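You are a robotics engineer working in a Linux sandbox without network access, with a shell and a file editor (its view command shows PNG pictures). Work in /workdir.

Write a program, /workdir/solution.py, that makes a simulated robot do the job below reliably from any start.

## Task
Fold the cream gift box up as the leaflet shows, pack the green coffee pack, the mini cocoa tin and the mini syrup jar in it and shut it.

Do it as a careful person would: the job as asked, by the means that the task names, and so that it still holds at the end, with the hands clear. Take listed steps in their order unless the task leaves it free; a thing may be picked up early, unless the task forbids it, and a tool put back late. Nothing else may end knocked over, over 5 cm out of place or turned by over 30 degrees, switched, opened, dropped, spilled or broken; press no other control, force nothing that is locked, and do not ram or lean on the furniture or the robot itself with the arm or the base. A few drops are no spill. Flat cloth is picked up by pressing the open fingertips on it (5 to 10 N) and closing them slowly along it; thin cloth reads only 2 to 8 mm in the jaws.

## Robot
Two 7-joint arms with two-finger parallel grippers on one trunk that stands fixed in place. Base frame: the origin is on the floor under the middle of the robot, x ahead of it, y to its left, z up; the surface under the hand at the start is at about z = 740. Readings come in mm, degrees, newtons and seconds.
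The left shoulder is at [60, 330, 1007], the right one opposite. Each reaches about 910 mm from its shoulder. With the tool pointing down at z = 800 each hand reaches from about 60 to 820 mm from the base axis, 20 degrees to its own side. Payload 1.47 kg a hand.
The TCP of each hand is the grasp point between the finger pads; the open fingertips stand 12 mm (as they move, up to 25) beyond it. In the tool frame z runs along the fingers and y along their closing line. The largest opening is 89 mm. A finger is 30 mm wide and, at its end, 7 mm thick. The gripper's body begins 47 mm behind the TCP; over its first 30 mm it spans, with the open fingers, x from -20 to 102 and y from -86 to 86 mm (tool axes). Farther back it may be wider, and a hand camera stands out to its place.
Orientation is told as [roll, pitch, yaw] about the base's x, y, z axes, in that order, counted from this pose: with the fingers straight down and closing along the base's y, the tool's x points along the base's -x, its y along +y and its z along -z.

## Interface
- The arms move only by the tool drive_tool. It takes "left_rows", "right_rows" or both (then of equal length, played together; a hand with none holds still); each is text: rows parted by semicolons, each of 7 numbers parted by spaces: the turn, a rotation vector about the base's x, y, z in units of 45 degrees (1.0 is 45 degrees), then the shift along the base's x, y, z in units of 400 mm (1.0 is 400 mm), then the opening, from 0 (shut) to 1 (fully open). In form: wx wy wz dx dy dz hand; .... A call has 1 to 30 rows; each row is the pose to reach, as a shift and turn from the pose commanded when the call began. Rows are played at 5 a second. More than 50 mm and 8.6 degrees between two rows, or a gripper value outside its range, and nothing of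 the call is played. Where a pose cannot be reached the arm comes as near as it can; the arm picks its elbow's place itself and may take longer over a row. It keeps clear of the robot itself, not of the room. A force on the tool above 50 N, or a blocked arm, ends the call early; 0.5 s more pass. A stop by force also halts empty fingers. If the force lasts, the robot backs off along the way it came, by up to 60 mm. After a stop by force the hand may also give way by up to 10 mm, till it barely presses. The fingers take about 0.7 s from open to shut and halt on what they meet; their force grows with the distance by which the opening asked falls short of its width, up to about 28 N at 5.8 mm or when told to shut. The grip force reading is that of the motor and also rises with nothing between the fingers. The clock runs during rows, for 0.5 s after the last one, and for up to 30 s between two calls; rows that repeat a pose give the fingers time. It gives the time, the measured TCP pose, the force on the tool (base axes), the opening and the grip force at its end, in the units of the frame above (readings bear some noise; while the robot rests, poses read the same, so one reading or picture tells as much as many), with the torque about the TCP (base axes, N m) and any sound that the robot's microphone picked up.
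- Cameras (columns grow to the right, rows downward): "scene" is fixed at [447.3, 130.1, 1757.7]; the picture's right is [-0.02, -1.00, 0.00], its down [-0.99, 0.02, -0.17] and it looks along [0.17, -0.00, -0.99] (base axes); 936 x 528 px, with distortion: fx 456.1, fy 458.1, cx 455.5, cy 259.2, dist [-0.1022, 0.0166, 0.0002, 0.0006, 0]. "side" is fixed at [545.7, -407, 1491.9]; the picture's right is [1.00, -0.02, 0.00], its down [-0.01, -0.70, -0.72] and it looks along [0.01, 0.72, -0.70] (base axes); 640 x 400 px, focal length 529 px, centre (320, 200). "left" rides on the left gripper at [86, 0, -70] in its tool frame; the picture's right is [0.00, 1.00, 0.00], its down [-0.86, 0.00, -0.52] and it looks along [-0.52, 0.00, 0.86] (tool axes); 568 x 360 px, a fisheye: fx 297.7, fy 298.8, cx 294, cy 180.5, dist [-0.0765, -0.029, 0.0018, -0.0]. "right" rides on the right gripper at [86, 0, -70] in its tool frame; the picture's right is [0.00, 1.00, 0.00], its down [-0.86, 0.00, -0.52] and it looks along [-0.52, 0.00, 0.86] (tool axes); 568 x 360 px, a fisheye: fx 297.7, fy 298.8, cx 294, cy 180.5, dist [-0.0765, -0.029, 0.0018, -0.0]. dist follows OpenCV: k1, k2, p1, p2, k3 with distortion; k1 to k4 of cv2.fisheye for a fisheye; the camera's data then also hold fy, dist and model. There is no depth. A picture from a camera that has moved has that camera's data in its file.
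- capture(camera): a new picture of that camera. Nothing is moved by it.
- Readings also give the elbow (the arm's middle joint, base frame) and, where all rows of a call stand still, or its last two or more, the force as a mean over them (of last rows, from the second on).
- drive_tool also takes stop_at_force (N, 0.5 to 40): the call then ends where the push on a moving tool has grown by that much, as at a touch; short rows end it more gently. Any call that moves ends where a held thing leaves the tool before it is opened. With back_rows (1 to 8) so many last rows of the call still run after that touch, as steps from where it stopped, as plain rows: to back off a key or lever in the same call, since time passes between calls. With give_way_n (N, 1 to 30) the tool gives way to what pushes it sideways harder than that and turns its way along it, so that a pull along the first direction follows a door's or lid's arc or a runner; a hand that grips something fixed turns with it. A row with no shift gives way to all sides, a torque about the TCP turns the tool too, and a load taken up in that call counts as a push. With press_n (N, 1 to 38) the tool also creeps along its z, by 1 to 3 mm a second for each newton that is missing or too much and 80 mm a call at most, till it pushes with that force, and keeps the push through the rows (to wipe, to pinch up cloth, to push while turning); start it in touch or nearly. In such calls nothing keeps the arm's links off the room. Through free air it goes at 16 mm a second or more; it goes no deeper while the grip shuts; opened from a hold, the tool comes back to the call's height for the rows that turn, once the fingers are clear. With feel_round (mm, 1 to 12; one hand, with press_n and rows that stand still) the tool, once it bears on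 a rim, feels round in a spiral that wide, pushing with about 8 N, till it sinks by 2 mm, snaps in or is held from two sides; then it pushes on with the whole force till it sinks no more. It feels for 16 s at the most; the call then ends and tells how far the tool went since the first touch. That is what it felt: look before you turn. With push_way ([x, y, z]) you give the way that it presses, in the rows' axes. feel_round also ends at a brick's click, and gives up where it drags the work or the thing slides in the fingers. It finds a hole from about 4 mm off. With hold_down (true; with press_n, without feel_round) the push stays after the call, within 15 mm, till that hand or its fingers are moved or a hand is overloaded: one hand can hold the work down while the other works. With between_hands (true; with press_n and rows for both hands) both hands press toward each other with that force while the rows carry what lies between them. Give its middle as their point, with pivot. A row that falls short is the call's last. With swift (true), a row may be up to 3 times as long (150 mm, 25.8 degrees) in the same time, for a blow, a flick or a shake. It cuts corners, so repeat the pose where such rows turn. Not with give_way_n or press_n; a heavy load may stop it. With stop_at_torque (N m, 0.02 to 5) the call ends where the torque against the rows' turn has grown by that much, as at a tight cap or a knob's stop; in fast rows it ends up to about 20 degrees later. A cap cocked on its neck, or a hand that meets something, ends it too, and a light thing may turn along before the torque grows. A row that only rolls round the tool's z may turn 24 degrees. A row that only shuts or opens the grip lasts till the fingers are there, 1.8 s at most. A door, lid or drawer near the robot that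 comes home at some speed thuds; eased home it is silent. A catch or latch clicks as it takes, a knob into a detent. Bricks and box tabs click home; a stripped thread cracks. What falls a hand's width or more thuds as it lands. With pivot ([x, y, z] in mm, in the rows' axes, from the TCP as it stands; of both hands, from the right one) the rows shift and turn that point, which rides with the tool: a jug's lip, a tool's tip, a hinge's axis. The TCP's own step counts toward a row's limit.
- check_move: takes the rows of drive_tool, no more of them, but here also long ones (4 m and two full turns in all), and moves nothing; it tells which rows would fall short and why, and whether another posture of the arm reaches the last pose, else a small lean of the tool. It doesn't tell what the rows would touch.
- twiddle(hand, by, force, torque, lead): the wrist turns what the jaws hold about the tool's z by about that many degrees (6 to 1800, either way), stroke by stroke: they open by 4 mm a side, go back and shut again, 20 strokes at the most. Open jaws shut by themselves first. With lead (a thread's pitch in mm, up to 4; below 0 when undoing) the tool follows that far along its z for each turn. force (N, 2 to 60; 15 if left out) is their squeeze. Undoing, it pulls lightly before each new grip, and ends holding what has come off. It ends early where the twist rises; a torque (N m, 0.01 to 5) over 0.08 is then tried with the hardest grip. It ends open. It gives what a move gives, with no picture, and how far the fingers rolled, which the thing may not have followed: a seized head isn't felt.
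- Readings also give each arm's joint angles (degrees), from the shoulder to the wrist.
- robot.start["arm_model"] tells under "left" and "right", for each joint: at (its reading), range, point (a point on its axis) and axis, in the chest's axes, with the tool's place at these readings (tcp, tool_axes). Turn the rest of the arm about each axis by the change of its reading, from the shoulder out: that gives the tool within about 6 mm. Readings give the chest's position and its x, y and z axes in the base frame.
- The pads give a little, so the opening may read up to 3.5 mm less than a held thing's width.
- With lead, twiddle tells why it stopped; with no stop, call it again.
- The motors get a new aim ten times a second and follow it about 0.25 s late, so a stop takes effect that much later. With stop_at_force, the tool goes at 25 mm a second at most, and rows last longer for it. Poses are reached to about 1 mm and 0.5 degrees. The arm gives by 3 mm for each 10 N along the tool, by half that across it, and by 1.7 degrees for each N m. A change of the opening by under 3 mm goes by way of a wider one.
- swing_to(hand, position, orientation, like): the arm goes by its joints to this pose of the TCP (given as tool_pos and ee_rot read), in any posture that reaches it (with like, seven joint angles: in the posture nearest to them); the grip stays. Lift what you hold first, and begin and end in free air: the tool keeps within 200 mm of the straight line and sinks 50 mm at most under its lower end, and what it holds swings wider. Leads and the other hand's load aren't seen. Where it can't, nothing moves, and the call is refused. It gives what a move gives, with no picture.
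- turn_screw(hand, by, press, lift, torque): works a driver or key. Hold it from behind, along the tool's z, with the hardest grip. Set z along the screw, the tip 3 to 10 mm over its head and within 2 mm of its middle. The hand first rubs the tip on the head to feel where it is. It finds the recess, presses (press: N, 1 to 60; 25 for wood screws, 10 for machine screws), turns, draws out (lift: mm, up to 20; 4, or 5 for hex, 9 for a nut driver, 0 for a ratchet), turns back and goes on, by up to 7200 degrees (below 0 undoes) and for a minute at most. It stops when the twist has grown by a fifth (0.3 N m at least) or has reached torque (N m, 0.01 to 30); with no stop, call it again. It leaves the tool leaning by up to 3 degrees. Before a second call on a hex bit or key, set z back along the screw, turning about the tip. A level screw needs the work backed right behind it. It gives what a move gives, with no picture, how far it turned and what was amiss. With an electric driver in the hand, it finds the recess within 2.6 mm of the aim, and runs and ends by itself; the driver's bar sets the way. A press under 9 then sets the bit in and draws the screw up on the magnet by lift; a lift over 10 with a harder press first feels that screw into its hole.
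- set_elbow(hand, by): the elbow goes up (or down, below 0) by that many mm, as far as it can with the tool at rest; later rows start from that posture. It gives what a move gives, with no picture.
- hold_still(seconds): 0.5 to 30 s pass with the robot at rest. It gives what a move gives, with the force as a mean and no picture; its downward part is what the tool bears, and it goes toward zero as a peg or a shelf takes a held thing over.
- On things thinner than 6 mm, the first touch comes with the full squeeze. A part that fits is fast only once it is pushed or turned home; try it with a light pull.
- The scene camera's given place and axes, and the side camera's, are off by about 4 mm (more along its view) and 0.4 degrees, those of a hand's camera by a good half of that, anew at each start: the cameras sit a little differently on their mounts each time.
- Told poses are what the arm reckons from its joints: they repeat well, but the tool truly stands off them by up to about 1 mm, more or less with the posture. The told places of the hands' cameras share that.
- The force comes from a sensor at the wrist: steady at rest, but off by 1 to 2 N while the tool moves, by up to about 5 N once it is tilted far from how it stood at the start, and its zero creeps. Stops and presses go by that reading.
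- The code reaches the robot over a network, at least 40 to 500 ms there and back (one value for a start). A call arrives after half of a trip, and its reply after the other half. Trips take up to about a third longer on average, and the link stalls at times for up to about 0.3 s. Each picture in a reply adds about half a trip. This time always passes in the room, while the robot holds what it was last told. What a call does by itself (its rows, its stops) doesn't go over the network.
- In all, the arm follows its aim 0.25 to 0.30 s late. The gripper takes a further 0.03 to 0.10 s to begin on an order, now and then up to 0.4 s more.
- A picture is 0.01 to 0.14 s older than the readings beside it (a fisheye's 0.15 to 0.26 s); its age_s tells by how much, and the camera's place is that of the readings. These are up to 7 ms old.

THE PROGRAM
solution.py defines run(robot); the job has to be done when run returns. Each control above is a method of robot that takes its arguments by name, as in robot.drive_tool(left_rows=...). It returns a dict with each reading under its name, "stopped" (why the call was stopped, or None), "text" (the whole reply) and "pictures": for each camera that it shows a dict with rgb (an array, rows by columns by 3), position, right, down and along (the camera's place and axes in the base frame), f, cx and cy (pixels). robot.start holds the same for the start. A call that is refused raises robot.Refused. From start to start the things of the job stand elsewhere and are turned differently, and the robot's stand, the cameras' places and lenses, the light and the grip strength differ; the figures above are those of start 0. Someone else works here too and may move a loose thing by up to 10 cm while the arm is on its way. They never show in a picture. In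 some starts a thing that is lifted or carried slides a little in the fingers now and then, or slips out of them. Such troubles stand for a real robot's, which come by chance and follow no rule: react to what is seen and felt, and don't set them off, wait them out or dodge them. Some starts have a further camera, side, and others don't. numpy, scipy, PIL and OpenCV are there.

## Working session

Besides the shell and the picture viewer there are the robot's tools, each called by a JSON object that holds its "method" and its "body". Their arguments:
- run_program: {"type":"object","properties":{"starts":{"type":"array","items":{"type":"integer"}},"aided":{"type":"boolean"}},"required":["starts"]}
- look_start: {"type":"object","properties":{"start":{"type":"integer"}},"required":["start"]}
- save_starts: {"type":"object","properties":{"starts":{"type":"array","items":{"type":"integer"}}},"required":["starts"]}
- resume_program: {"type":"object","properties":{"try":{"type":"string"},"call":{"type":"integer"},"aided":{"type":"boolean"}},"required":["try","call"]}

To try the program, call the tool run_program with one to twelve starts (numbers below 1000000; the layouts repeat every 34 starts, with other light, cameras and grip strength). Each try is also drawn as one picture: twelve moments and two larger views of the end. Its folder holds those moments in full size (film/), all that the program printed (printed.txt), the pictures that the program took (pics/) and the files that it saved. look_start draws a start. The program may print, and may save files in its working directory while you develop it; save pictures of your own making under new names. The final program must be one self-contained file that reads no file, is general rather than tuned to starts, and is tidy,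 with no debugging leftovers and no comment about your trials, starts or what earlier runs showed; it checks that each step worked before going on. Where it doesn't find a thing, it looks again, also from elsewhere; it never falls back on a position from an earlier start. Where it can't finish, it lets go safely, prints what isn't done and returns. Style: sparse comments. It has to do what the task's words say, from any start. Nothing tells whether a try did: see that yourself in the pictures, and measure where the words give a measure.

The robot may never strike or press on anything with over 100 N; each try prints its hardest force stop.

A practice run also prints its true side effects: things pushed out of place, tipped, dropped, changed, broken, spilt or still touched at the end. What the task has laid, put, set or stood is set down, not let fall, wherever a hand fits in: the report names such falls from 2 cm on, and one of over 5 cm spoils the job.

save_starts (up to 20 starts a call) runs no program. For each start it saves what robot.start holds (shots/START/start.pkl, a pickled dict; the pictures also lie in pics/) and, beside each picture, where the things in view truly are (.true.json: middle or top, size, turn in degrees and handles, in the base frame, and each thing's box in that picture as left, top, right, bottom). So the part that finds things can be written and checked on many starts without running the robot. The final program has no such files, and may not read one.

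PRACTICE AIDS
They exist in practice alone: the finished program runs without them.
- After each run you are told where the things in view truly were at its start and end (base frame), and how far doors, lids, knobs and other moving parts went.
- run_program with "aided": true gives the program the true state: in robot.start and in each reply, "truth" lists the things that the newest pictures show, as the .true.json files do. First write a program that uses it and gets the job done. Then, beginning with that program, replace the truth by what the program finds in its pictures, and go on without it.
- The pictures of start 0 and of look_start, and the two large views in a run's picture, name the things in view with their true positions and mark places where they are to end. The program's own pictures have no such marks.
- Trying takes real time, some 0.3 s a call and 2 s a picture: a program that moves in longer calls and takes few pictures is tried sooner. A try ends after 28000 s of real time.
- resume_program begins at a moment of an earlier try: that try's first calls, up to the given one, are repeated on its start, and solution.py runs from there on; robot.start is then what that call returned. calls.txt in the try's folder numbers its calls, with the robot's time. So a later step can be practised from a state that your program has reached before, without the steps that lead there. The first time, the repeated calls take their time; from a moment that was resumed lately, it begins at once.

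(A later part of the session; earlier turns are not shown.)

```bash
cd /workdir; cat dev/core.py
```

```text
import re

import cv2
import numpy as np
from scipy import ndimage, optimize
from scipy.spatial.transform import Rotation

X, Y, Z = np.eye(3)
DOWN = np.diag([-1., 1., -1.])
HANDS = ('left', 'right')
SIDE = {'left': 1, 'right': -1}
HAND = {1: 'left', -1: 'right'}
OTHER = {'left': 'right', 'right': 'left'}
TABLE = 740.
SPAN = 88.7


class Trouble(Exception):
    pass


class Slip(Trouble):
    pass


def unit(v):
    v = np.asarray(v, float)
    return v / np.linalg.norm(v)


def rot(axis, deg):
    return Rotation.from_rotvec(unit(axis) * np.radians(deg)).as_matrix()


def rotvec(R):
    return Rotation.from_matrix(R).as_rotvec()


def wrap(deg):
    return (deg + 180) % 360 - 180


def sin(deg):
    return np.sin(np.radians(deg))


def cos(deg):
    return np.cos(np.radians(deg))


def tool(fingers, camera):
    """Tool orientation from the way the fingers point and the side the camera is on."""
    z = unit(fingers)
    x = unit(camera - z * (camera @ z))
    return np.stack([x, np.cross(z, x), z], 1)


def tip(gap, x=0., y=0.):
    """A point level with the fingertips, in the tool frame."""
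    return np.array([x, y, np.interp(gap / SPAN, [0, .25, .5, .75, 1], [23.7, 24.6, 23.3, 19, 11.7])])


class Frame:
    def __init__(self, o, R):
        self.o, self.R = np.asarray(o, float), R

    @staticmethod
    def flat(x, y, yaw):
        return Frame([x, y, TABLE], rot(Z, yaw))

    @property
    def yaw(self):
        return np.degrees(np.arctan2(self.R[1, 0], self.R[0, 0]))

    def out(self, p):
        return self.o + np.asarray(p, float) @ self.R.T

    def into(self, p):
        return (np.asarray(p, float) - self.o) @ self.R

    def sub(self, p, R=np.eye(3)):
        return Frame(self.out(p), self.R @ R)

    def at(self, p, R, gap, point=None):
        """The pose (TCP, orientation, gap) that puts a point of the tool, by default its tip, at p."""
        R = self.R @ R
        return self.out(p) - R @ (tip(gap) if point is None else point), R, gap


WORLD = Frame(np.zeros(3), np.eye(3))


def shifted(pose, by, gap=None):
    return pose[0] + by, pose[1], pose[2] if gap is None else gap


def backed(pose, mm, gap=None):
    return shifted(pose, -mm * pose[1][:, 2], gap)


def raised(pose, height):
    return shifted(pose, Z * max(0, TABLE + height - pose[0][2]))


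def between(a, b, k):
    turn = Rotation.from_rotvec(rotvec(b[1] @ a[1].T) * k).as_matrix()
    return a[0] + (b[0] - a[0]) * k, turn @ a[1], a[2] + (b[2] - a[2]) * k


def rows_needed(a, b, step, turn):
    return int(max(np.linalg.norm(b[0] - a[0]) / step, np.degrees(np.linalg.norm(rotvec(b[1] @ a[1].T))) / turn,
                   abs(b[2] - a[2]) / max(step, 4), 1e-3) - 1e-6) + 1


def dense(path, step, turn):
    out = []
    for a, b in zip(path, path[1:]):
        n = rows_needed(a, b, step, turn)
        out += [between(a, b, (k + 1) / n) for k in range(n)]
    return out


class Arm:
    RADII = np.array([56, 56, 58, 56, 52, 54, 50, 30, 46, 56, 54, 50, 50, 28, 24, 24, 24.])
    LINKS = 11
    HAND = np.array([[0, 0, -150], [-5, 0, -90], [86, 0, -70], [0, 40, -50], [0, -40, -50], [0, 0, 2.]])

    def __init__(self, model, chest, side):
        self.side = side
        self.axes = np.array([unit(a) for a in model['axis']])
        self.points = np.array(model['point']) + chest
        self.zero = np.array(model['at'])
        self.tcp = np.array(model['tcp']) + chest
        self.R = Rotation.from_matrix(np.array(model['tool_axes']).T).as_matrix()
        self.low, self.high = np.array(model['range']).T
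        self.K = np.array([np.cross(np.eye(3), a) for a in self.axes])
        self.KK = self.K @ self.K

    def fk(self, q):
        d = (q - self.zero)[:, None, None]
        R, t, P, A = np.eye(3), np.zeros(3), [], []
        for a, p, Q in zip(self.axes, self.points, np.eye(3) + sin(d) * self.K + (1 - cos(d)) * self.KK):
            P.append(R @ p + t)
            A.append(R @ a)
            R = R @ Q
            t = P[-1] - R @ p
        return R @ self.tcp + t, R @ self.R, np.array(P), np.array(A)

    def ik(self, q, p, R, tries=12):
        """Least joint motion from q, as the rows are played. Gives the joints, the miss and the free direction."""
        for _ in range(tries):
            t, Q, P, A = self.fk(q)
            D = R @ Q.T
            e = np.r_[(p - t) / 300, D[2, 1] - D[1, 2], D[0, 2] - D[2, 0], D[1, 0] - D[0, 1]] * [1, 1, 1, .5, .5, .5]
            J = np.vstack([np.cross(A, t - P).T / 300, A.T])
            if np.abs(e).max() < 2e-3:
                break
            d = J.T @ np.linalg.solve(J @ J.T + 1e-4 * np.eye(6), e)
            q = q + np.degrees(d * min(1, .3 / np.abs(d).max()))
        return q, np.abs(e).max() * 300, J

    def postures(self, p, R):
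        """Postures that reach a pose: elbow up, then swung round to either side."""
        sign = np.sign(self.axes[0, 2])
        w = p - R[:, 2] * 247 - self.points[0]
        q = np.array([sign * np.degrees(np.arctan2(w[1], w[0])), 20, 0, 100, 0, 60, 0])
        for pose in dense([(*self.fk(q)[:2], 0), (p, R, 0)], 60, 20):
            q, miss, J = self.ik(q, *pose[:2])
        found = [q]
        for way in (1, -1):
            q, last = found[0], way * np.array([1., 0, -1, 0, 0, 0, 0])
            for k in range(10):
                free = np.linalg.svd(self.ik(q, p, R)[2])[2][-1]
                last = free * np.sign(free @ last)
                q = self.ik(q + 14 * last, p, R)[0]
                found += [q] * (k % 2)
        return [wrap(q) for q in found] if miss < 2 else []

    def spheres(self, q):
        """The links as spheres; the housings of elbow and wrist stand out to the arm's own side."""
        t, R, P, A = self.fk(q)
        upper, fore = P[3] - P[1], A[4] * ((P[3] - P[5]) @ A[4])
        elbow, wrist = self.side * A[3], self.side * A[5]
        return np.array([P[1] + .35 * upper + 20 * elbow, P[1] + .7 * upper, P[3], P[3] + 68 * elbow,
                         P[5] + fore + 50 * elbow, P[5] + .75 * fore + 10 * elbow, P[5] + .48 * fore,
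                         P[5] + .22 * fore + 70 * wrist, P[5] + 58 * wrist, P[5], t - 235 * R[:, 2],
                         *(t + self.HAND @ R.T)])


class Rig:
    def __init__(self, robot):
        self.robot, self.reply = robot, robot.start
        chest = np.array(robot.start['chest position'])
        self.arm = {h: Arm(robot.start['arm_model'][h], chest, SIDE[h]) for h in HANDS}
        self.cmd = {h: (*self.pose(h), min(self.gap(h), SPAN)) for h in HANDS}
        self.wall, self.leaflet = 480., 650.
        self.clicks, self.laden, self.solids, self.others = 0, False, [], None

    def pose(self, h):
        R = Rotation.from_euler('xyz', self.reply[h + '_ee_rot'], degrees=True).as_matrix() @ DOWN
        return np.array(self.reply[h + '_tool_pos'], float), R

    def point(self, h, point):
        p, R = self.pose(h)
        return p + R @ point

    def gap(self, h):
        return self.reply[h + '_finger_gap']

    def force(self, h):
        return np.array(self.reply[h + '_force'], float)

    def joints(self, h):
        return np.array(self.reply[h + '_joint angles'], float)

    def play(self, paths, step=45., turn=8.):
        """Moves one hand, or both in step, through lists of poses."""
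        paths = {h: [self.cmd[h]] + list(path) for h, path in paths.items()}
        rows = {h: [] for h in paths}
        for i in range(max(map(len, paths.values())) - 1):
            legs = {h: (p[min(i, len(p) - 1)], p[min(i + 1, len(p) - 1)]) for h, p in paths.items()}
            n = max(rows_needed(*leg, step, turn) for leg in legs.values())
            for h, leg in legs.items():
                rows[h] += [between(*leg, (k + 1) / n) for k in range(n)]
        if not rows[h]:
            return
        for i in range(0, len(rows[h]), 30):
            part = {h: r[i:i + 30] for h, r in rows.items()}
            for h, r in part.items():
                self.guard(h, r)
            self.reply = self.robot.drive_tool(**{h + '_rows': self.text(h, r) for h, r in part.items()})
            self.clicks += 'click' in str(self.reply.get('heard'))
            stopped = self.reply['stopped']
            short = any(np.linalg.norm(self.pose(h)[0] - r[-1][0]) > 22 for h, r in part.items())
            for h, r in part.items():
                self.cmd[h] = (*self.pose(h), r[-1][2]) if stopped or short else r[-1]
            if stopped and 'left the tool' in stopped:
                if self.laden:
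                    raise Slip('the load slipped out of the fingers')
                # Card that gives way in the jaws reads like a lost load.
                done = i + int((re.findall(r'row (\d+)', stopped) or [len(part[h])])[0])
                return self.play({h: r[max(done - 2, 0):] for h, r in rows.items()}, step, turn)
            if stopped or short:
                raise Trouble('a move was stopped: ' + (stopped or 'the hand fell short'))

    def guard(self, h, rows):
        q, arm = self.joints(h), self.arm[h]
        for pose in rows:
            q = arm.ik(q, *pose[:2])[0]
            if (arm.spheres(q)[:, 1] + arm.RADII).max() > self.wall + 6:
                raise Trouble('the %s arm would meet the wall' % h)

    def text(self, h, rows):
        p0, R0, _ = self.cmd[h]
        return ';'.join(' '.join('%.5f' % v for v in (*np.degrees(rotvec(R @ R0.T)) / 45, *(p - p0) / 400,
                                                      np.clip(gap / SPAN, 0, 1))) for p, R, gap in rows)

    def go(self, h, *path, **options):
        return self.play({h: path}, **options)

    def move(self, h, by, **options):
        return self.go(h, shifted(self.cmd[h], by), **options)

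    def grip(self, h, gap):
        self.cmd[h] = shifted(self.cmd[h], 0, gap)
        self.go(h, self.cmd[h])
        return self.gap(h)

    def feel(self, h, way, force, far, step):
        """Steps along a direction until the push, read at rest, has grown by force."""
        rest = self.force(h)
        for _ in range(int(far / step) + 1):
            self.move(h, way * step)
            push = (rest - self.force(h)) @ way
            if push >= force:
                return push
        return None

    def press(self, h, force):
        """Bears down on what lies just under the hand, with no sideways load."""
        rest = self.force(h)
        if self.feel(h, -Z, 3, 12, 2.) is None:
            raise Trouble('nothing to press on')
        for _ in range(5):
            f = self.force(h) - rest
            if abs(f[2] - force) < 3.5 and np.hypot(*f[:2]) < 3:
                break
            self.move(h, np.clip([f[0] / 2.2, f[1] / 2.2, (f[2] - force) / 2.6], -5, 5), step=2.5)

    def room(self, h, q, transit=False):
        """The least clearance (mm) of a posture from joint limits, the room and the other arm; in transit, the work too."""
        arm = self.arm[h]
        c, r, n = arm.spheres(q), arm.RADII, arm.LINKS
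        apart = np.linalg.norm(c[:, None] - self.others[None], axis=2) - r[:, None] - r[None]
        apart[n:, n:] += 15 if transit else 40
        leaflet = np.maximum(self.leaflet + .4 * (c[:, 2] - TABLE) - c[:, 0], c[:, 2] - TABLE - 260) - r
        gaps = [3 * np.minimum(q - arm.low, arm.high - q), self.wall - c[:, 1] - r, c[:n, 2] - r[:n] - TABLE,
                leaflet + 25, apart]
        if transit:
            gaps.append(c[:, 2] - r - TABLE - 25)
            for frame, low, high in self.solids:
                p = frame.into(c)
                gaps.append(np.linalg.norm(p - np.clip(p, low, high), axis=1) - r + 10 - 15 * (np.abs(p - np.clip(p, low, high)).sum(1) == 0))
        return min(g.min() for g in gaps)

    def rehearse(self, h, q, path, transit=False, floor=-499):
        """The least clearance along a path of poses played from a posture, and the posture at its end."""
        least = np.inf
        for pose in dense(path, 45, 15):
            q, miss, _ = self.arm[h].ik(q, *pose[:2])
            # Near a singular shoulder or wrist there is no telling which way the arm turns.
            regular = 3 * np.hypot(q[[1, 5]], (np.abs(q[[2, 4]]) - 90) / 2).min() - 30
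            least = min(least, regular, self.room(h, q, transit) if miss < 2 else -500)
            if least < floor:
                break
        return least, q

    def high(self, h, pose):
        """A pose of the same orientation above everything on the table, on the hand's own side."""
        wrist = pose[0] - 200 * pose[1][:, 2]
        wrist[0] = np.clip(wrist[0], 280, 430)
        wrist[1] = np.clip(wrist[1], 170, min(330, self.wall - 190)) if h == 'left' else np.clip(wrist[1], -380, -170)
        p = wrist + 200 * pose[1][:, 2]
        p[2] = max(p[2], TABLE + 260)
        return p, pose[1], pose[2]

    def plan(self, h, path):
        """The best way to the first pose of a path, for the whole path: its score, its clearance and its legs."""
        self.others = self.arm[OTHER[h]].spheres(self.joints(OTHER[h]))
        now, plans = self.cmd[h], []

        def note(least, cost, *legs):
            plans.append((min(least, 40) - cost, least, legs))

        def best():
            return max(plans, key=lambda plan: plan[0])

        for cost, clear in enumerate((110, 180, 260)):
            over = [raised(now, clear), raised(path[0], clear)]
            a, q = self.rehearse(h, self.joints(h), [now, over[0]])
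            b, q = self.rehearse(h, q, over, True)
            note(min(a, b, self.rehearse(h, q, over[1:] + path)[0]), 2 * cost, over + path[:1], None, [])
            if best()[0] > 24:
                return best()
        exits = []
        for way in ([raised(now, 180)], [raised(now, 270)], [raised(now, 180), self.high(h, now)]):
            a, q = self.rehearse(h, self.joints(h), [now, way[0]])
            b, q = self.rehearse(h, q, way, True)
            exits.append((min(a, b), q, way))
        for way in ([raised(path[0], 180)], [raised(path[0], 270)], [self.high(h, path[0]), raised(path[0], 180)]):
            for end in self.arm[h].postures(*way[0][:2]):
                b, q = self.rehearse(h, end, way[:1] + way, True, best()[0] + 5)
                if b > best()[0] + 5:
                    b = min(b, self.rehearse(h, q, way[-1:] + path, False, best()[0] + 5)[0])
                for a, q, out in exits:
                    cost = 5 + .06 * np.abs(end - q)[:6].max() + len(way) + len(out)
                    if min(a, b, 40) - cost > best()[0]:
                        swung = min(self.room(h, q + k * (end - q), True) for k in np.linspace(.1, .9, 9))
                        note(min(a, b, swung), cost, out, (way[0], end), way[1:] + path[:1])
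        return best()

    def enter(self, h, *paths):
        """Brings the hand to the first pose of whichever path suits the arm best, and gives that path's number."""
        plans = []
        for path in paths:
            plans.append(self.plan(h, path))
            if plans[-1][1] > 24:
                break
        k = int(np.argmax([plan[0] for plan in plans]))
        _, least, (out, swing, back) = plans[k]
        print('   enter',h,k,round(least))
        if least < 0:
            raise Trouble('the %s arm has no room for its next move' % h)
        self.go(h, *out)
        if swing:
            self.swing(h, *swing)
            self.go(h, *back)
        return k

    def swing(self, h, pose, q):
        angles = Rotation.from_matrix(pose[1] @ DOWN.T).as_euler('xyz', degrees=True)
        self.reply = self.robot.swing_to(hand=h, position=pose[0].tolist(), orientation=angles.tolist(), like=q.tolist())
        self.cmd[h] = (pose[0], pose[1], self.cmd[h][2])
        if self.reply['stopped']:
            self.cmd[h] = (*self.pose(h), self.cmd[h][2])
            raise Trouble('a swing was stopped: ' + self.reply['stopped'])

    def look(self, camera):
        return self.robot.capture(camera=camera)['pictures'][camera]
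```

```bash
cd /workdir; cat dev/steps.py; cat dev/shim.py
```

```text
# The blank, in the frame of its base: x toward the lid, y to the left. Hinges lie at half the card's thickness.
CARD, HALF_DEPTH, HALF_WIDTH, HEIGHT = 2.6, 51.4, 93.2, 51.1
EAR_HINGE, FLAP, LID, TUCK, WING_HINGE = 90., 108.3, 99.7, 45., 82.


def lowest(R, gap):
    """How far the lowest fingertip corner lies below the tip's middle."""
    return -min((R @ [x, y, 0])[2] for x in (-15, 15) for y in (-gap / 2 - 6, gap / 2 + 6))


def pin_pose(box, x, y, R):
    return box.at([x, y, CARD + 4 + lowest(R, 0)], R, 0)


class Lift:
    """Gets the fingers' narrow sides under the free edge of a flap that lies flat, and raises it.

    One finger drags the edge up by friction, the other stays on the table and then takes it over."""

    def __init__(self, edge, length, gap, camera=-1, first=1, lean=25.):
        self.edge, self.length, self.gap, self.camera, self.first, self.lean = edge, length, gap, camera, first, lean
        self.offset = gap / 2 + 3
        self.level = 0.

    def pose(self, finger, x, z=None, lean=0., yaw=0., roll=0.):
        R = rot(Y, -lean) @ rot(Z, yaw * self.first) @ rot(X, roll * self.first) @ tool(-Z, self.camera * X)
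        y = finger * self.first * self.offset
        corner = tip(self.gap, 15 * self.camera, -y * self.camera)
        floor = self.level + lowest(R, self.gap) + (R @ (corner - tip(self.gap)))[2]
        return self.edge.at([x, y, floor if z is None else max(z, floor)], R, self.gap, corner)

    def approach(self):
        return [self.pose(1, -7, 45, yaw=-4), self.pose(1, -7, 3, yaw=-4, roll=-.7)]

    def swap(self, x):
        return [self.pose(1, x + .5 * k / 3, yaw=-4, roll=7.5 * k / 3) for k in (1, 2, 3)] + [
            self.pose(1, x + .5, roll=7.5), self.pose(-1, x + .5, yaw=6, roll=7.5)]

    def arc(self, x, until):
        path = []
        for a in [a for a in (7, 10, 14, 19, 25, 32, 40, 50, 60, 70, 80, 90) if a < until] + [until]:
            lean = np.interp(a, [4, 25, 60, 90], [0, self.lean, self.lean, min(self.lean, 10)])
            under, fade = np.interp(a, [10, 30, 60], [3, 5, 12]), max(0, 1 - a / 40)
            path.append(self.pose(-1, x * (.4 + .6 * fade) + self.length * (1 - cos(a)) + under * sin(lean),
                                  self.level + self.length * sin(a) - under * cos(lean), lean, 6 * fade, 7.5 * fade))
        return path

    def path(self, until):
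        return self.approach() + self.arc(5, until)[1::3]

    def run(self, rig, h, push, until):
        rig.go(h, *self.approach())
        rest, start = rig.force(h), rig.cmd[h][0]
        touch = rig.feel(h, -Z, 1., 7, .8)
        if touch is None:
            raise Trouble('no table beside the flap')
        self.level = 3 - start[2] + rig.cmd[h][0][2] + touch / 3 + .3
        for x in np.arange(-1, 22, 1.5):
            rig.go(h, self.pose(1, x, yaw=-4, roll=-.7), step=2.5)
            f = self.edge.R.T @ (rig.force(h) - rest)
            if -f[0] - .4 * max(f[2], 0) > push:
                break
        else:
            raise Trouble('the edge of the flap was not felt')
        rig.go(h, *self.swap(x), turn=3)
        rig.go(h, *self.arc(x + .5, until), step=9, turn=5)


def front_grip(box, y, angle, camera, gap, roll=0.):
    """Fingers astride the front wall, which stands at the given angle."""
    wall = box.sub([-HALF_DEPTH, y, CARD / 2], rot(Y, angle - 90))
    R = rot(X, roll) @ tool(-Z, camera * Y)
    return wall.at([0, 0, 13 + lowest(R, 0)], R, gap)
def raise_back(rig, box, y):
    """With the front wall in the right hand: creases the back wall's hinge, then bends it well past upright."""
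    def tipped(angle):
        return shifted(front_grip(box, y, 90, -1, 0), box.R @ [1 - cos(angle), 0, sin(angle)] * 2 * HALF_DEPTH)

    leaning = rot(X, -35) @ tool(-Z, X)

    def push(angle, r, below):
        return box.at([HALF_DEPTH + r * cos(angle), 40, r * sin(angle) - below], leaning, 0, tip(0, -15))

    pin = pin_pose(box, 73, 50, rot(Y, 22) @ rot(X, -28) @ tool(-Z, X))
    rig.enter('left', [backed(pin, 60), pin, push(50, 230, 0), push(145, 110, 0)])
    rig.go('left', pin)
    rig.press('left', 30)
    st(rig,'pinned','left')
    rig.go('right', *[tipped(a) for a in range(10, 91, 10)], step=18)
    st(rig,'tipped','right'); snap(rig,'side','b1')
    rig.go('right', *[tipped(a) for a in range(80, 39, -10)], step=18)
    st(rig,'tipped','right')
    rig.go('left', backed(rig.cmd['left'], 15), step=8)
    rig.go('left', backed(rig.cmd['left'], 60), push(50, 240, 0))
    rig.go('right', *[tipped(a) for a in (30, 20, 10, 0)], step=18)
    st(rig,'lowered','right'); snap(rig,'side','b2')
    rig.go('left', push(38, 220, 0), push(35, 208, 20), *[push(a, 196, 22) for a in range(40, 61, 10)], step=20)
    st(rig,'push60','left'); snap(rig,'side','c1')
    arc = [(70, 196, 22, 90), (80, 196, 22, 80), (90, 196, 30, 70), (98, 150, 0, 60), (105, 115, 0, 50), (115, 110, 0, 45)]
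    rig.play({'left': [push(*a[:3]) for a in arc], 'right': [front_grip(box, y, a[3], -1, 0) for a in arc]}, step=20, turn=6)
    st(rig,'push115','left'); snap(rig,'side','c2')
    for a in (125,133,138,143,148):
        rig.go('left', push(a, 110, 0), step=12)
        st(rig,'push%d'%a,'left')
    snap(rig,'side','c3')
    rig.go('left', *[push(a, 110, 0) for a in (130,115,100,85)], push(80,150,0), push(75,196,0),push(75,230,0), step=20)
    st(rig,'released','left')
    rig.go('right', front_grip(box, y, 90, -1, 0), turn=6)
    st(rig,'front up','right'); snap(rig,'side','c4')


def leaning(side, camera, lean, toward=0.):
    """The hand leaning out to one side of the box, and toward its front."""
    return rot(Y, -toward) @ rot(X, -side * lean) @ tool(-Z, camera)


def ear_sweep(box, side, end, wall_angle, angles):
    """The shut fingertips push an ear of the front (end -1) or back (end 1) wall round its hinge."""
    hinge = np.array([end * HALF_DEPTH, side * EAR_HINGE, CARD / 2])
    up = np.array([end * cos(wall_angle), 0, sin(wall_angle)])
    inward = np.array([-end * sin(wall_angle), 0, cos(wall_angle)])
    path = []
    for a in angles:
        along, normal = cos(a) * side * Y + sin(a) * inward, cos(a) * inward - sin(a) * side * Y
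        R = leaning(side, -side * Y, 45, np.interp(a, [60, 140], [0, 20]) * (end > 0))
        stand_off = max(normal @ R @ p for x in (-1, 1) for y in (-1, 1) for p in ([15 * x, 6 * y, 0], [8 * x, 13 * y, -10]))
        path.append(box.at(hinge + 20 * up + 30 * along - (stand_off + CARD / 2) * normal, R, 0))
    return path


def tipped(box, side, angle):
    """The hand that holds the front wall, with the base raised about its back edge."""
    return shifted(holding(box, side, 90), box.R @ [1 - cos(angle), 0, sin(angle)] * 2 * HALF_DEPTH)


def holding(box, side, angle, gap=0.):
    return front_grip(box, side * 60, angle, side, gap)


def fold_ears(rig, box, side):
    h = HAND[side]
    R = leaning(side, -side * Y, 45)
    angles = list(range(-20, 141, 20)) + [155]
    rear, front = ear_sweep(box, side, 1, 69, angles), ear_sweep(box, side, -1, 90, angles)
    rig.enter(h, [box.at([95, side * 175, 65], R, 0), rear[0], rear[-1], front[0], front[-1]])
    rig.go(h, *rear, step=14)
    st(rig,'rear',h); snap(rig,'side',h+'1')
    rig.go(h, *rear[-2:3:-1], box.at([0, side * 160, 40], R, 0), box.at([-75, side * 160, 40], R, 0), step=25)
    rig.go(h, *front, step=14)
    st(rig,'front',h)
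    rig.go(h, *front[-2:3:-1], box.at([-25, side * 170, 45], R, 0), step=25)


def raise_flap(rig, box, side):
    h = HAND[side]

    def at(v, w, lean):
        return box.at([-22, side * v, w], leaning(side, -side * Y, lean), 0, tip(0, 15))

    rise = [at(HALF_WIDTH + r * cos(a), r * sin(a), lean)
            for a, r, lean in ((22, 97, 45), (34, 96, 45), (47, 96, 42), (60, 97, 36), (74, 97, 30), (88, 97, 25))]
    rig.go(h, at(220, 55, 45), at(218, 26, 45), step=25)
    rig.go(OTHER[h], tipped(box, -side, 16), tipped(box, -side, 32), step=18)
    rig.go(h, at(190, 26, 45), step=15)
    st(rig,'under',h); snap(rig,'side',h+'2')
    rig.go(OTHER[h], holding(box, -side, 58), step=10)
    st(rig,'lowered',h)
    rig.go(h, *rise, step=14)
    st(rig,'risen',h)
    rig.go(h, *rise[-2:1:-1], at(185, 70, 40), at(185, 110, 35), step=25)
    rig.go(OTHER[h], holding(box, -side, 90), turn=6)
    st(rig,'rest',h); snap(rig,'side',h+'3')


def take_front(rig, box, side):
    """Passes the front wall from the other hand to this side's."""
    h = HAND[side]
    astride = holding(box, side, 90, 24)
    rig.enter(h, [backed(astride, 70), astride, holding(box, side, 58), tipped(box, side, 32)])
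    rig.go(h, astride, step=25)
    print('took',rig.grip(h, 0))
    rig.grip(OTHER[h], 24)
    rig.go(OTHER[h], backed(rig.cmd[OTHER[h]], 90))
    st(rig,'handed',h)


def take_ears(rig, box, side):
    """Pinches both ears of one side and draws them down, which sets both long walls upright."""
    h = HAND[side]

    def at(u, w, gap, v=EAR_HINGE):
        return box.at([u, side * v, w], leaning(side, -X, 0, 9), gap)

    rig.enter(h, [at(4, 80, 30, 95), at(4, 26, 30), at(-2, 6, 0)])
    rig.go(h, at(4, 26, 30, 95), step=20)
    st(rig,'astride',h); snap(rig,h,'t1')
    rig.go(h, at(4, 26, 10), step=4)
    rig.go(h, at(4, 26, 0))
    rig.grip(h,0)
    st(rig,'pinched',h); snap(rig,h,'t2')
    for u, w in ((1.5, 19), (-.5, 12), (-2, 6), (-2, 2), (-2, -2)):
        rig.go(h, at(u, w, 0), step=3)
        snap(rig,'scene','t3')
        st(rig,'drag %s'%box.into(rig.point(h,tip(0))),h)
        if rig.force(h)[2]>33: break
    snap(rig,h,'t4')




def roll_over(rig, box, side):
    """Stands a side wall up, rolls its inner wall over the ears and squeezes it home."""
    h = HAND[side]

    def heel(a, r, lean):
        return box.at([-12, side * (HALF_WIDTH + r * cos(a)), r * sin(a)], leaning(side, -X, lean, 8), 0,
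                      tip(0, 0, -side * 13) - 10 * Z)

    def inner(v, w, lean, gap, u=-12):
        return box.at([u, side * v, w], leaning(side, -X, lean, 8), gap, tip(gap, 0, -side * (gap / 2 + 3)))

    def astride(gap):
        return box.at([-4, side * (EAR_HINGE - .25 * max(gap - 10, 0)), 18], leaning(side, -X, 0, 8), gap)

    rise = [heel(*k) for k in ((25, 130, 30), (30, 105, 32), (45, 96, 34), (60, 96, 32), (75, 96, 28), (88, 96, 25))]
    over = [inner(90 - r * sin(a) + 5 * cos(a), 54 + r * cos(a), lean, gap) for a, r, lean, gap in
            ((20, 38, 20, 10), (40, 35, 15, 20), (60, 31, 10, 28), (80, 28, 5, 36), (90, 27, 0, 36))]
    rig.enter(h, rise + over + [astride(36)])
    for p in rise:
        rig.go(h, p, step=14)
        st(rig,'rise',h)
    snap(rig,h,h+'r1')
    for p in over:
        rig.go(h, p, step=10)
        st(rig,'over',h)
    for w in (42, 30, 18):
        rig.go(h, inner(63, w, 0, 36, -4), step=10)
        st(rig,'down',h)
    snap(rig,h,h+'r2'); snap(rig,'side',h+'r3')
    for gap in (28, 20, 14, 10, 0):
        rig.go(h, astride(gap), astride(gap), step=4)
        st(rig,'shut',h)
    snap(rig,h,h+'r4')


LID_HINGE = np.array([HALF_DEPTH + HEIGHT * cos(85), 0, CARD / 2 + HEIGHT * sin(85)])


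def lid_frame(box, opening):
    """x from the hinge along the lid, z out of its inner face."""
    return box.sub(LID_HINGE, rot(Y, opening - 180))


def stand_off(R, normal):
    """How far the shut fingers stand out from their tip's middle along a direction."""
    return max(normal @ R @ p for x in (-1, 1) for y in (-1, 1) for p in ([15 * x, 6 * y, 0], [8 * x, 13 * y, -10]))


def tuck_frame(box, angle):
    return lid_frame(box, 95).sub([LID, 0, 0], rot(Y, -angle))


def hold_tuck(rig, box, side):
    h = HAND[side]
    astride = tuck_frame(box, 58).at([9, -side * 40, 0], tool(-X, side * Y), 32)
    rig.enter(h, [backed(astride, 60), astride])
    rig.go(h, astride, step=25)
    print('held', rig.grip(h, 0))
    rig.move(h, -3 * Z)
    st(rig,'held',h)


def hold_side(rig, box, side):
    h = HAND[side]
    astride = box.at([-12, side * EAR_HINGE, 38], leaning(side, -X, 0, 16), 24)
    rig.enter(h, [backed(astride, 50), astride])
    rig.go(h, astride, step=25)
    print('held', rig.grip(h, 0))
    rig.move(h, -3 * Z)
    st(rig,'held',h)


def fold_wing(rig, box, side):
    h = HAND[side]
    lid = lid_frame(box, 95)

    def at(angle, r=31):
        along, normal = cos(angle) * side * Y + sin(angle) * Z, cos(angle) * Z - sin(angle) * side * Y
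        yaw = np.interp(angle, [0, 90, 170], [-15, 0, 25])
        R = tool(-side * Y - np.tan(np.radians(yaw)) * Z - .2 * X, X)
        return lid.at([58, side * WING_HINGE, 0] + r * along - (stand_off(R, normal) + CARD / 2) * normal, R, 0)

    sweep = [at(a) for a in (-25, 0, 20, 40, 60, 80, 100, 120, 140, 160, 170, 180, 190)]
    rig.enter(h, [backed(sweep[0], 50)] + sweep)
    for k,p in enumerate(sweep):
        rig.go(h, p, step=14); st(rig,'wing %s'%rig.force(OTHER[h]),h)
        if k in (11,): snap(rig,h,h+'w9')
    rig.go(h, *sweep[-2:3:-1], step=20)
    rig.go(h, backed(rig.cmd[h], 60), step=25)
    snap(rig,'side',h+'w10'); st(rig,'wing rest',h)


def bend_tuck(rig, box):
    def at(angle, gap, y=-58):
        return tuck_frame(box, angle).at([24, y, 0], tool(Y, -X), gap)

    rig.enter('right', [at(0, 36, -150), at(0, 36), at(60, 0), at(114, 0)])
    rig.go('right', at(0, 36), step=20)
    print(rig.grip('right', 0))
    rig.go('right', *[at(a, 0) for a in (15, 30, 45, 60, 75, 90, 102, 114)])
    st(rig,'tuck','right')
    rig.go('right', *[at(a, 0) for a in (100, 85, 70, 58)])
    let_go(rig, 'right', 30, 95)
    st(rig,'tuck rest','right')


def let_go(rig, h, gap=22, far=80):
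    rig.grip(h, gap)
    rig.go(h, backed(rig.cmd[h], far), step=30)


def park(rig, h):
    side = SIDE[h]
    y = min(300, rig.wall - 190) if h == 'left' else -380
    rig.enter(h, [WORLD.at([330, y, TABLE + 260], tool(-Z, -Y if h == 'left' else -Y), 40)])


def standing(box):
    """The room that the box takes up with its lid open."""
    return [(box, np.array([-60, -97, 0]), np.array([60, 97, 56])), (box, np.array([20, -125, 50]), np.array([75, 125, 200]))]


# ---- dev shim ----
import builtins, json, time
np.set_printoptions(precision=1,suppress=True,linewidth=200)
_log=open('log.txt','w')
_jl=open('joints.txt','w')
def print(*a): builtins.print(*a,file=_log,flush=True)
MODEL={'left': {'at': [-66.89, -62.67, 31.98, 135.38, 28.77, 101.67, 135.32], 'range': [[-175.0, 175.0], [-116.0, 118.0], [-175.0, 175.0], [-3.0, 181.0], [-175.0, 175.0], [-95.0, 178.0], [-175.0, 175.0]], 'point': [[60.0, 330.0, 0.0], [60.0, 330.0, 0.0], [-42.2, 90.6, 134.5], [-8.6, 98.5, 174.1], [246.7, 297.7, 310.0], [246.7, 297.7, 310.0], [301.0, 350.9, 213.0]], 'axis': [[0.0, 0.0, -1.0], [-0.9198, 0.3925, 0.0], [0.3487, 0.8171, -0.4592], [-0.6847, 0.5566, 0.4705], [-0.6977, -0.6872, -0.2025], [-0.7016, 0.7126, -0.001], [-0.0009, 0.0006, 1.0]], 'slides': [False, False, False, False, False, False, False], 'tcp': [301.1, 350.8, 63.2], 'tool_axes': [[-1.0, 0.0021, -0.0009], [0.0021, 1.0, -0.0006], [0.0009, -0.0006, -1.0]]}, 'right': {'at': [36.18, 12.6, 6.88, 90.8, -1.54, 76.71, -136.75], 'range': [[-175.0, 175.0], [-116.0, 118.0], [-175.0, 175.0], [-3.0, 181.0], [-175.0, 175.0], [-95.0, 178.0], [-175.0, 175.0]], 'point': [[60.0, -330.0, 0.0], [60.0, -330.0, 0.0], [111.6, -292.3, 285.9], [148.9, -257.2, 274.6], [406.1, -18.1, 271.1], [406.1, -18.1, 271.1], [461.5, 34.0, 174.1]], 'axis': [[0.0, 0.0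, 1.0], [-0.5903, 0.8072, 0.0], [0.1761, 0.1288, 0.9759], [-0.6804, 0.7323, 0.0261], [0.7088, 0.6668, -0.2302], [-0.6852, 0.7284, -0.0001], [-0.0001, -0.0003, -1.0]], 'slides': [False, False, False, False, False, False, False], 'tcp': [461.4, 33.9, 24.3], 'tool_axes': [[-1.0, -0.0001, 0.0001], [-0.0001, 1.0, -0.0003], [-0.0001, -0.0003, -1.0]]}}
TRUTH={}; FRESH={}
class Spy:
    def __init__(s,robot):
        s.r=robot; s.start=dict(robot.start); s.start.setdefault('arm_model',MODEL); s.Refused=robot.Refused; s.n=0; s.t=s.start.get('t',0); s.note(s.start)
    def note(s,r):
        s.t=r.get('t',s.t)
        if 'left_joint angles' in r: _jl.write(json.dumps([s.n]+[r[h+k] for h in HANDS for k in('_joint angles','_tool_pos','_ee_rot','_elbow','_force','_finger_gap')])+'\n'); _jl.flush()
        if r.get('truth'):
            FRESH.clear()
            for t in r['truth']: k=t['name'].replace('cream gift box ',''); TRUTH[k]=FRESH[k]=t
        odd={k:v for k,v in r.items() if k not in('text','truth','pictures','t','stopped','arm_model','taken') and not k.startswith(('left_','right_','chest','stops so far','stopped')) and 'joints allow' not in k}
        if odd or r.get('stopped'): print('   ! call',s.n,(r.get('stopped') or '')[:90],str(odd)[:200])
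    def __getattr__(s,name):
        def f(**kw):
            s.n+=1; r=getattr(s.r,name)(**kw); s.note(r)
            if name=='swing_to': print('   swing',kw['hand'],np.array(kw['like']).round(),np.array(r[kw['hand']+'_joint angles']).round(),r['t'])
            return r
        return f
PIV={'front wall':(-51.4,0),'back wall':(51.4,0),'left outer wall':(0,93.2),'right outer wall':(0,-93.2),'cream gift box':(0,0)}
def truebox():
    t=TRUTH['cream gift box']; P=[];Q=[]
    for k,uv in PIV.items():
        if k in FRESH: P.append(uv); Q.append(FRESH[k].get('pivot',FRESH[k]['centre'])[:2])
    yaw=t['yaw']+90
    if len(P)<3: return Frame.flat(*t['centre'][:2],yaw)
    P=np.array(P,float);Q=np.array(Q,float); p=P-P.mean(0); q=Q-Q.mean(0)
    y2=np.degrees(np.arctan2((p[:,0]*q[:,1]-p[:,1]*q[:,0]).sum(),(p*q).sum())); yaw=yaw+np.clip(wrap(y2-yaw),-.5,.5)*.7
    return Frame.flat(*(Q.mean(0)-rot(Z,yaw)[:2,:2]@P.mean(0)),yaw)
SHORT={'front wall':'F','back wall':'B','lid':'lid','tuck flap':'tuck'}
for s_,S_ in(('left','L'),('right','R')): SHORT.update({s_+' front ear':S_+'fe',s_+' back ear':S_+'be',s_+' outer wall':S_+'o',s_+' wall top':S_+'t',s_+' inner wall':S_+'i',s_+' lid wing':S_+'w'})
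def st(rig,tag,h=None,B=None):
    t=TRUTH.get('cream gift box')
    s='%s c%d t%.0f '%(tag,rig.robot.n,rig.robot.t)
    if h: s+='F%s gap%.1f '%(rig.force(h) if B is None else B.R.T@rig.force(h),rig.gap(h))
    if t: s+=' '.join('%s%s%.0f'%(v,'=' if k in FRESH else '~',TRUTH[k]['now']) for k,v in SHORT.items() if k in TRUTH and abs(TRUTH[k]['now'])>1.5)+' box%s %.0f t%s'%([int(c) for c in t['centre']],wrap(t['yaw']+90),t['tilt'])
    print(s)
def snap(rig,c,name):
    p=rig.look(c); cv2.imwrite(name+'.png',p['rgb'][...,::-1]); json.dump({k:(v.tolist() if hasattr(v,'tolist') else v) for k,v in p.items() if k!='rgb'},open(name+'.json','w')); return p
```

```bash
cd /workdir/runs; ls | tail -5; ls 040_start0 040_start0/film; tail -12 040_start0/log.txt | cut -c1-250; tail -40 040_start0/solution.py; echo ------; sed -n '/^def run/,$p' 035_start0/solution.py; echo -----; sed -n '/^def run/,$p' 036_start0/solution.py
```

```text
036_start0
037_start0
038_start0
039_start0
040_start0
040_start0:
calls.txt
film
film.png
joints.txt
leftw10.json
leftw10.png
leftw9.json
leftw9.png
log.txt
pics
printed.txt
rightw10.json
rightw10.png
rightw9.json
rightw9.png
solution.py

040_start0/film:
00_401s.png
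01_401s.png
02_424s.png
03_424s.png
04_424s.png
05_446s.png
06_446s.png
07_470s.png
08_470s.png
09_470s.png
10_494s.png
11_494s.png
wing [-2.1 -1.9  6.7] c56 t480 F[ 0.5  0.1 -0.5] gap0.0 F=83 B=84 lid=2 tuck=57 Lfe=89 Lbe=89 Lo=89 Lt=88 Li=91 Lw=23 Rfe~89 Ro~89 Rt~88 Ri~92 Rw=95 box[467, -15, 741] 0 t0
wing [-2.4 -1.4  7.1] c57 t481 F[0.4 0.3 0.3] gap0.0 F=83 B=84 lid=2 tuck=56 Lfe=89 Lbe=89 Lo=89 Lt=88 Li=91 Lw=43 Rfe~89 Ro~89 Rt~88 Ri~92 Rw=95 box[467, -15, 741] 0 t0
wing [-1.7 -1.8  6.6] c58 t482 F[ 0.4  0.4 -0.3] gap0.0 F=83 B=84 lid=2 tuck=57 Lfe=89 Lbe=89 Lo=89 Lt=88 Li=91 Lw=63 Rfe~89 Ro~89 Rt~88 Ri~92 Rw=95 box[467, -15, 741] 0 t0
wing [-1.1 -0.8  6.4] c59 t483 F[-0.8  0.6  0.8] gap0.0 F=83 B=84 lid=2 tuck=57 Lfe=89 Lbe=89 Lo=89 Lt=88 Li=91 Lw=83 Rfe~89 Ro~89 Rt~88 Ri~92 Rw=95 box[467, -15, 741] 0 t0
wing [-0.7 -1.   6.3] c60 t483 F[-0.9  1.1 -0.4] gap0.0 F=83 B=84 lid=2 tuck=57 Lfe=89 Lbe=89 Lo=89 Lt=88 Li=91 Lw=103 Rfe~89 Ro~89 Rt~88 Ri~92 Rw=95 box[467, -15, 741] 0 t0
wing [ 0.5 -0.9  5.4] c61 t484 F[-2.4  0.2  0.4] gap0.0 F=83 B=84 lid=2 tuck=57 Lfe=89 Lbe=89 Lo=89 Lt=88 Li=91 Lw=121 Rfe~89 Ro~89 Rt~88 Ri~92 Rw=95 box[467, -15, 741] 0 t0
wing [-0.2 -0.9  5.5] c62 t485 F[-2.   0.2  0.8] gap0.0 F=83 B=84 lid=2 tuck=57 Lfe=89 Lbe=89 Lo=89 Lt=88 Li=91 Lw=139 Rfe~89 Ro~89 Rt~88 Ri~92 Rw=95 box[467, -15, 741] 0 t0
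wing [ 0.6 -0.2  5.5] c63 t486 F[-2.5 -0.5  0.5] gap0.0 F=83 B=84 lid=2 tuck=58 Lfe=89 Lbe=89 Lo=89 Lt=88 Li=91 Lw=155 Rfe~89 Ro~89 Rt~88 Ri~92 Rw=95 box[467, -15, 741] 0 t0
wing [ 0.2 -0.7  6.1] c64 t487 F[-2.1 -0.1 -0.3] gap0.0 F=83 B=84 tuck=58 Lfe=89 Lbe=89 Lo=89 Lt=88 Li=91 Lw=164 Rfe~89 Ro~89 Rt~88 Ri~92 Rw=95 box[467, -15, 741] 0 t0
wing [ 0.8 -0.3  6. ] c65 t487 F[-4.1  0.7  1.5] gap0.0 F=83 B=84 tuck=58 Lfe=89 Lbe=89 Lo=89 Lt=88 Li=91 Lw=172 Rfe~89 Ro~89 Rt~88 Ri~92 Rw=95 box[467, -15, 742] 0 t0
wing [ 3.5 -0.4  5.2] c67 t488 F[-7.4  1.8  2.3] gap0.0 F=83 B=84 tuck=58 Lfe=89 Lbe=89 Lo=89 Lt=88 Li=91 Lw=172 Rfe~89 Ro~89 Rt~88 Ri~92 Rw=95 box[468, -16, 742] 0 t0
wing rest c70 t492 F[-1.4 -1.2  0.2] gap0.0 F=83 B=84 lid=2 tuck=57 Lfe=89 Lbe=89 Lo=89 Lt=88 Li=91 Lw=93 Rfe~89 Ro~89 Rt~88 Ri~92 Rw=95 box[468, -15, 741] 0 t0
        if r.get('truth'):
            FRESH.clear()
            for t in r['truth']: k=t['name'].replace('cream gift box ',''); TRUTH[k]=FRESH[k]=t
        odd={k:v for k,v in r.items() if k not in('text','truth','pictures','t','stopped','arm_model','taken') and not k.startswith(('left_','right_','chest','stops so far','stopped')) and 'joints allow' not in k}
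        if odd or r.get('stopped'): print('   ! call',s.n,(r.get('stopped') or '')[:90],str(odd)[:200])
    def __getattr__(s,name):
        def f(**kw):
            s.n+=1; r=getattr(s.r,name)(**kw); s.note(r)
            if name=='swing_to': print('   swing',kw['hand'],np.array(kw['like']).round(),np.array(r[kw['hand']+'_joint angles']).round(),r['t'])
            return r
        return f
PIV={'front wall':(-51.4,0),'back wall':(51.4,0),'left outer wall':(0,93.2),'right outer wall':(0,-93.2),'cream gift box':(0,0)}
def truebox():
    t=TRUTH['cream gift box']; P=[];Q=[]
    for k,uv in PIV.items():
        if k in FRESH: P.append(uv); Q.append(FRESH[k].get('pivot',FRESH[k]['centre'])[:2])
    yaw=t['yaw']+90
    if len(P)<3: return Frame.flat(*t['centre'][:2],yaw)
    P=np.array(P,float);Q=np.array(Q,float); p=P-P.mean(0); q=Q-Q.mean(0)
    y2=np.degrees(np.arctan2((p[:,0]*q[:,1]-p[:,1]*q[:,0]).sum(),(p*q).sum())); yaw=yaw+np.clip(wrap(y2-yaw),-.5,.5)*.7
    return Frame.flat(*(Q.mean(0)-rot(Z,yaw)[:2,:2]@P.mean(0)),yaw)
SHORT={'front wall':'F','back wall':'B','lid':'lid','tuck flap':'tuck'}
for s_,S_ in(('left','L'),('right','R')): SHORT.update({s_+' front ear':S_+'fe',s_+' back ear':S_+'be',s_+' outer wall':S_+'o',s_+' wall top':S_+'t',s_+' inner wall':S_+'i',s_+' lid wing':S_+'w'})
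def st(rig,tag,h=None,B=None):
    t=TRUTH.get('cream gift box')
    s='%s c%d t%.0f '%(tag,rig.robot.n,rig.robot.t)
    if h: s+='F%s gap%.1f '%(rig.force(h) if B is None else B.R.T@rig.force(h),rig.gap(h))
    if t: s+=' '.join('%s%s%.0f'%(v,'=' if k in FRESH else '~',TRUTH[k]['now']) for k,v in SHORT.items() if k in TRUTH and abs(TRUTH[k]['now'])>1.5)+' box%s %.0f t%s'%([int(c) for c in t['centre']],wrap(t['yaw']+90),t['tilt'])
    print(s)
def snap(rig,c,name):
    p=rig.look(c); cv2.imwrite(name+'.png',p['rgb'][...,::-1]); json.dump({k:(v.tolist() if hasattr(v,'tolist') else v) for k,v in p.items() if k!='rgb'},open(name+'.json','w')); return p
def run(robot):
    rig=Rig(Spy(robot)); rig.wall,rig.leaflet=499,800
    B=Frame.flat(463,-15,0); rig.solids=standing(B)
    hold_side(rig,B,1); bend_tuck(rig,B); let_go(rig,'left',24,50)
    B=Frame.flat(464.5,-16.5,0)
    hold_tuck(rig,B,1); fold_wing(rig,B,-1); let_go(rig,'left',24,60)
    park(rig,'left')
    hold_tuck(rig,B,-1); fold_wing(rig,B,1)
    let_go(rig,'right',24,60)
------
def run(robot):
    rig=Rig(Spy(robot)); rig.wall,rig.leaflet=499,800
    B=Frame.flat(463,-16,0)
    for h in ('right','left'):
        side=SIDE[h]
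        p=B.at([-4,side*89,62],leaning(side,-X,0,8),0)
        rig.go(h,shifted(rig.cmd[h],0,0),p,step=25)
        rig.feel(h,-Z,3,12,2); st(rig,'touch %s'%B.into(rig.point(h,tip(0))),h)
        for k in range(5):
            rig.move(h,-2*Z); st(rig,'press %s'%B.into(rig.point(h,tip(0))),h)
        rig.go(h,p,backed(p,60)); st(rig,'off',h)
    rig.go('right',rig.high('right',rig.cmd['right']))
    h='left'
    for name,slot,w,top in(('green coffee pack',(4,47),42,32),('mini cocoa tin',(21,-8),44,37),('mini syrup jar',(-15,-47),40,40)):
        snap(rig,'scene','p0'); t=TRUTH[name]; B=truebox()
        R=leaning(1,-X,0,16)
        best=None
        gate=B.at([-5,230,130],R,w+6)
        for yaw in ([t['yaw']+90,t['yaw']-90] if 'coffee' in name else range(-180,180,45)):
            F=Frame.flat(*t['centre'][:2],yaw)
            g=F.at([0,0,top-14],R,w+20)
            others=rig.arm['right'].spheres(rig.joints('right'))
            put=B.at([*slot,CARD+top-14],R,w+20)
            path=[rig.high(h,g),shifted(g,70*Z),g,shifted(g,100*Z),gate,shifted(put,90*Z),put]
            c,q=rig.best_posture(h,rig.joints(h),path,others)
            print(name,round(yaw),round(c))
            if best is None or c>best[0]: best=c,g,put,path
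        c,g,put,path=best
        rig.go(h,gate)
        rig.enter(h,path[1:],clear=150)
        rig.go(h,g,step=25); print('grip',rig.grip(h,0))
        rest=rig.force(h)
        rig.go(h,shifted(g,100*Z,0),step=25); print('weight',rig.force(h)-rest)
        snap(rig,h,'h'+name.split()[-1])
        rig.go(h,shifted(gate,0,0),shifted(put,80*Z,0),shifted(put,5*Z,0),step=30)
        print('feel',rig.feel(h,-Z,2,12,1.5),B.into(rig.point(h,tip(w))))
        rig.grip(h,w+6)
        rig.go(h,backed(rig.cmd[h],100),step=25)
        snap(rig,h,'p'+name.split()[-1]); st(rig,'put',h); print(B.into(TRUTH[name]['centre']))
    rig.go(h,gate)
    snap(rig,'scene','p0')
-----
def run(robot):
    rig=Rig(Spy(robot)); rig.wall,rig.leaflet=499,800
    B=Frame.flat(463,-15,0)
    park(rig,'right')
    h='left'
    for name,slot,w,top in(('mini syrup jar',(-15,-47),40,40),):
        snap(rig,'scene','p0'); t=TRUTH[name]; B=truebox()
        R=leaning(1,-X,0,16)
        best=None
        gate=B.at([-25,265,100],rot(Z,60)@R,w+6)
        for yaw in range(0,180,45):
            F=Frame.flat(*t['centre'][:2],yaw)
            g=F.at([0,0,top-14],R,w+20)
            others=rig.arm['right'].spheres(rig.joints('right'))
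            put=B.at([*slot,CARD+top-14],R,w+20)
            path=[rig.high(h,g),shifted(g,70*Z),g,shifted(g,70*Z),gate,shifted(put,70*Z),put]
            c,q=rig.best_posture(h,rig.joints(h),path,others)
            print(name,round(yaw),round(c))
            if best is None or c>best[0]: best=c,g,put,path
        c,g,put,path=best
        rig.go(h,gate)
        rig.enter(h,path[1:],clear=120)
        rig.go(h,g,step=25); print('grip',rig.grip(h,0))
        rest=rig.force(h)
        rig.go(h,shifted(g,70*Z,0),step=25); print('weight',rig.force(h)-rest)
        snap(rig,h,'h'+name.split()[-1])
        rig.go(h,shifted(gate,0,0),shifted(put,70*Z,0),shifted(put,5*Z,0),step=30)
        print('feel',rig.feel(h,-Z,2,12,1.5),B.into(rig.point(h,tip(w))))
        rig.grip(h,w+6)
        rig.go(h,backed(rig.cmd[h],100),step=25)
        snap(rig,h,'p'+name.split()[-1]); st(rig,'put',h); print(B.into(TRUTH[name]['centre']))
    hold_front(rig,B,1)
    bend_tuck(rig,B)
    fold_wing(rig,B,-1)
```

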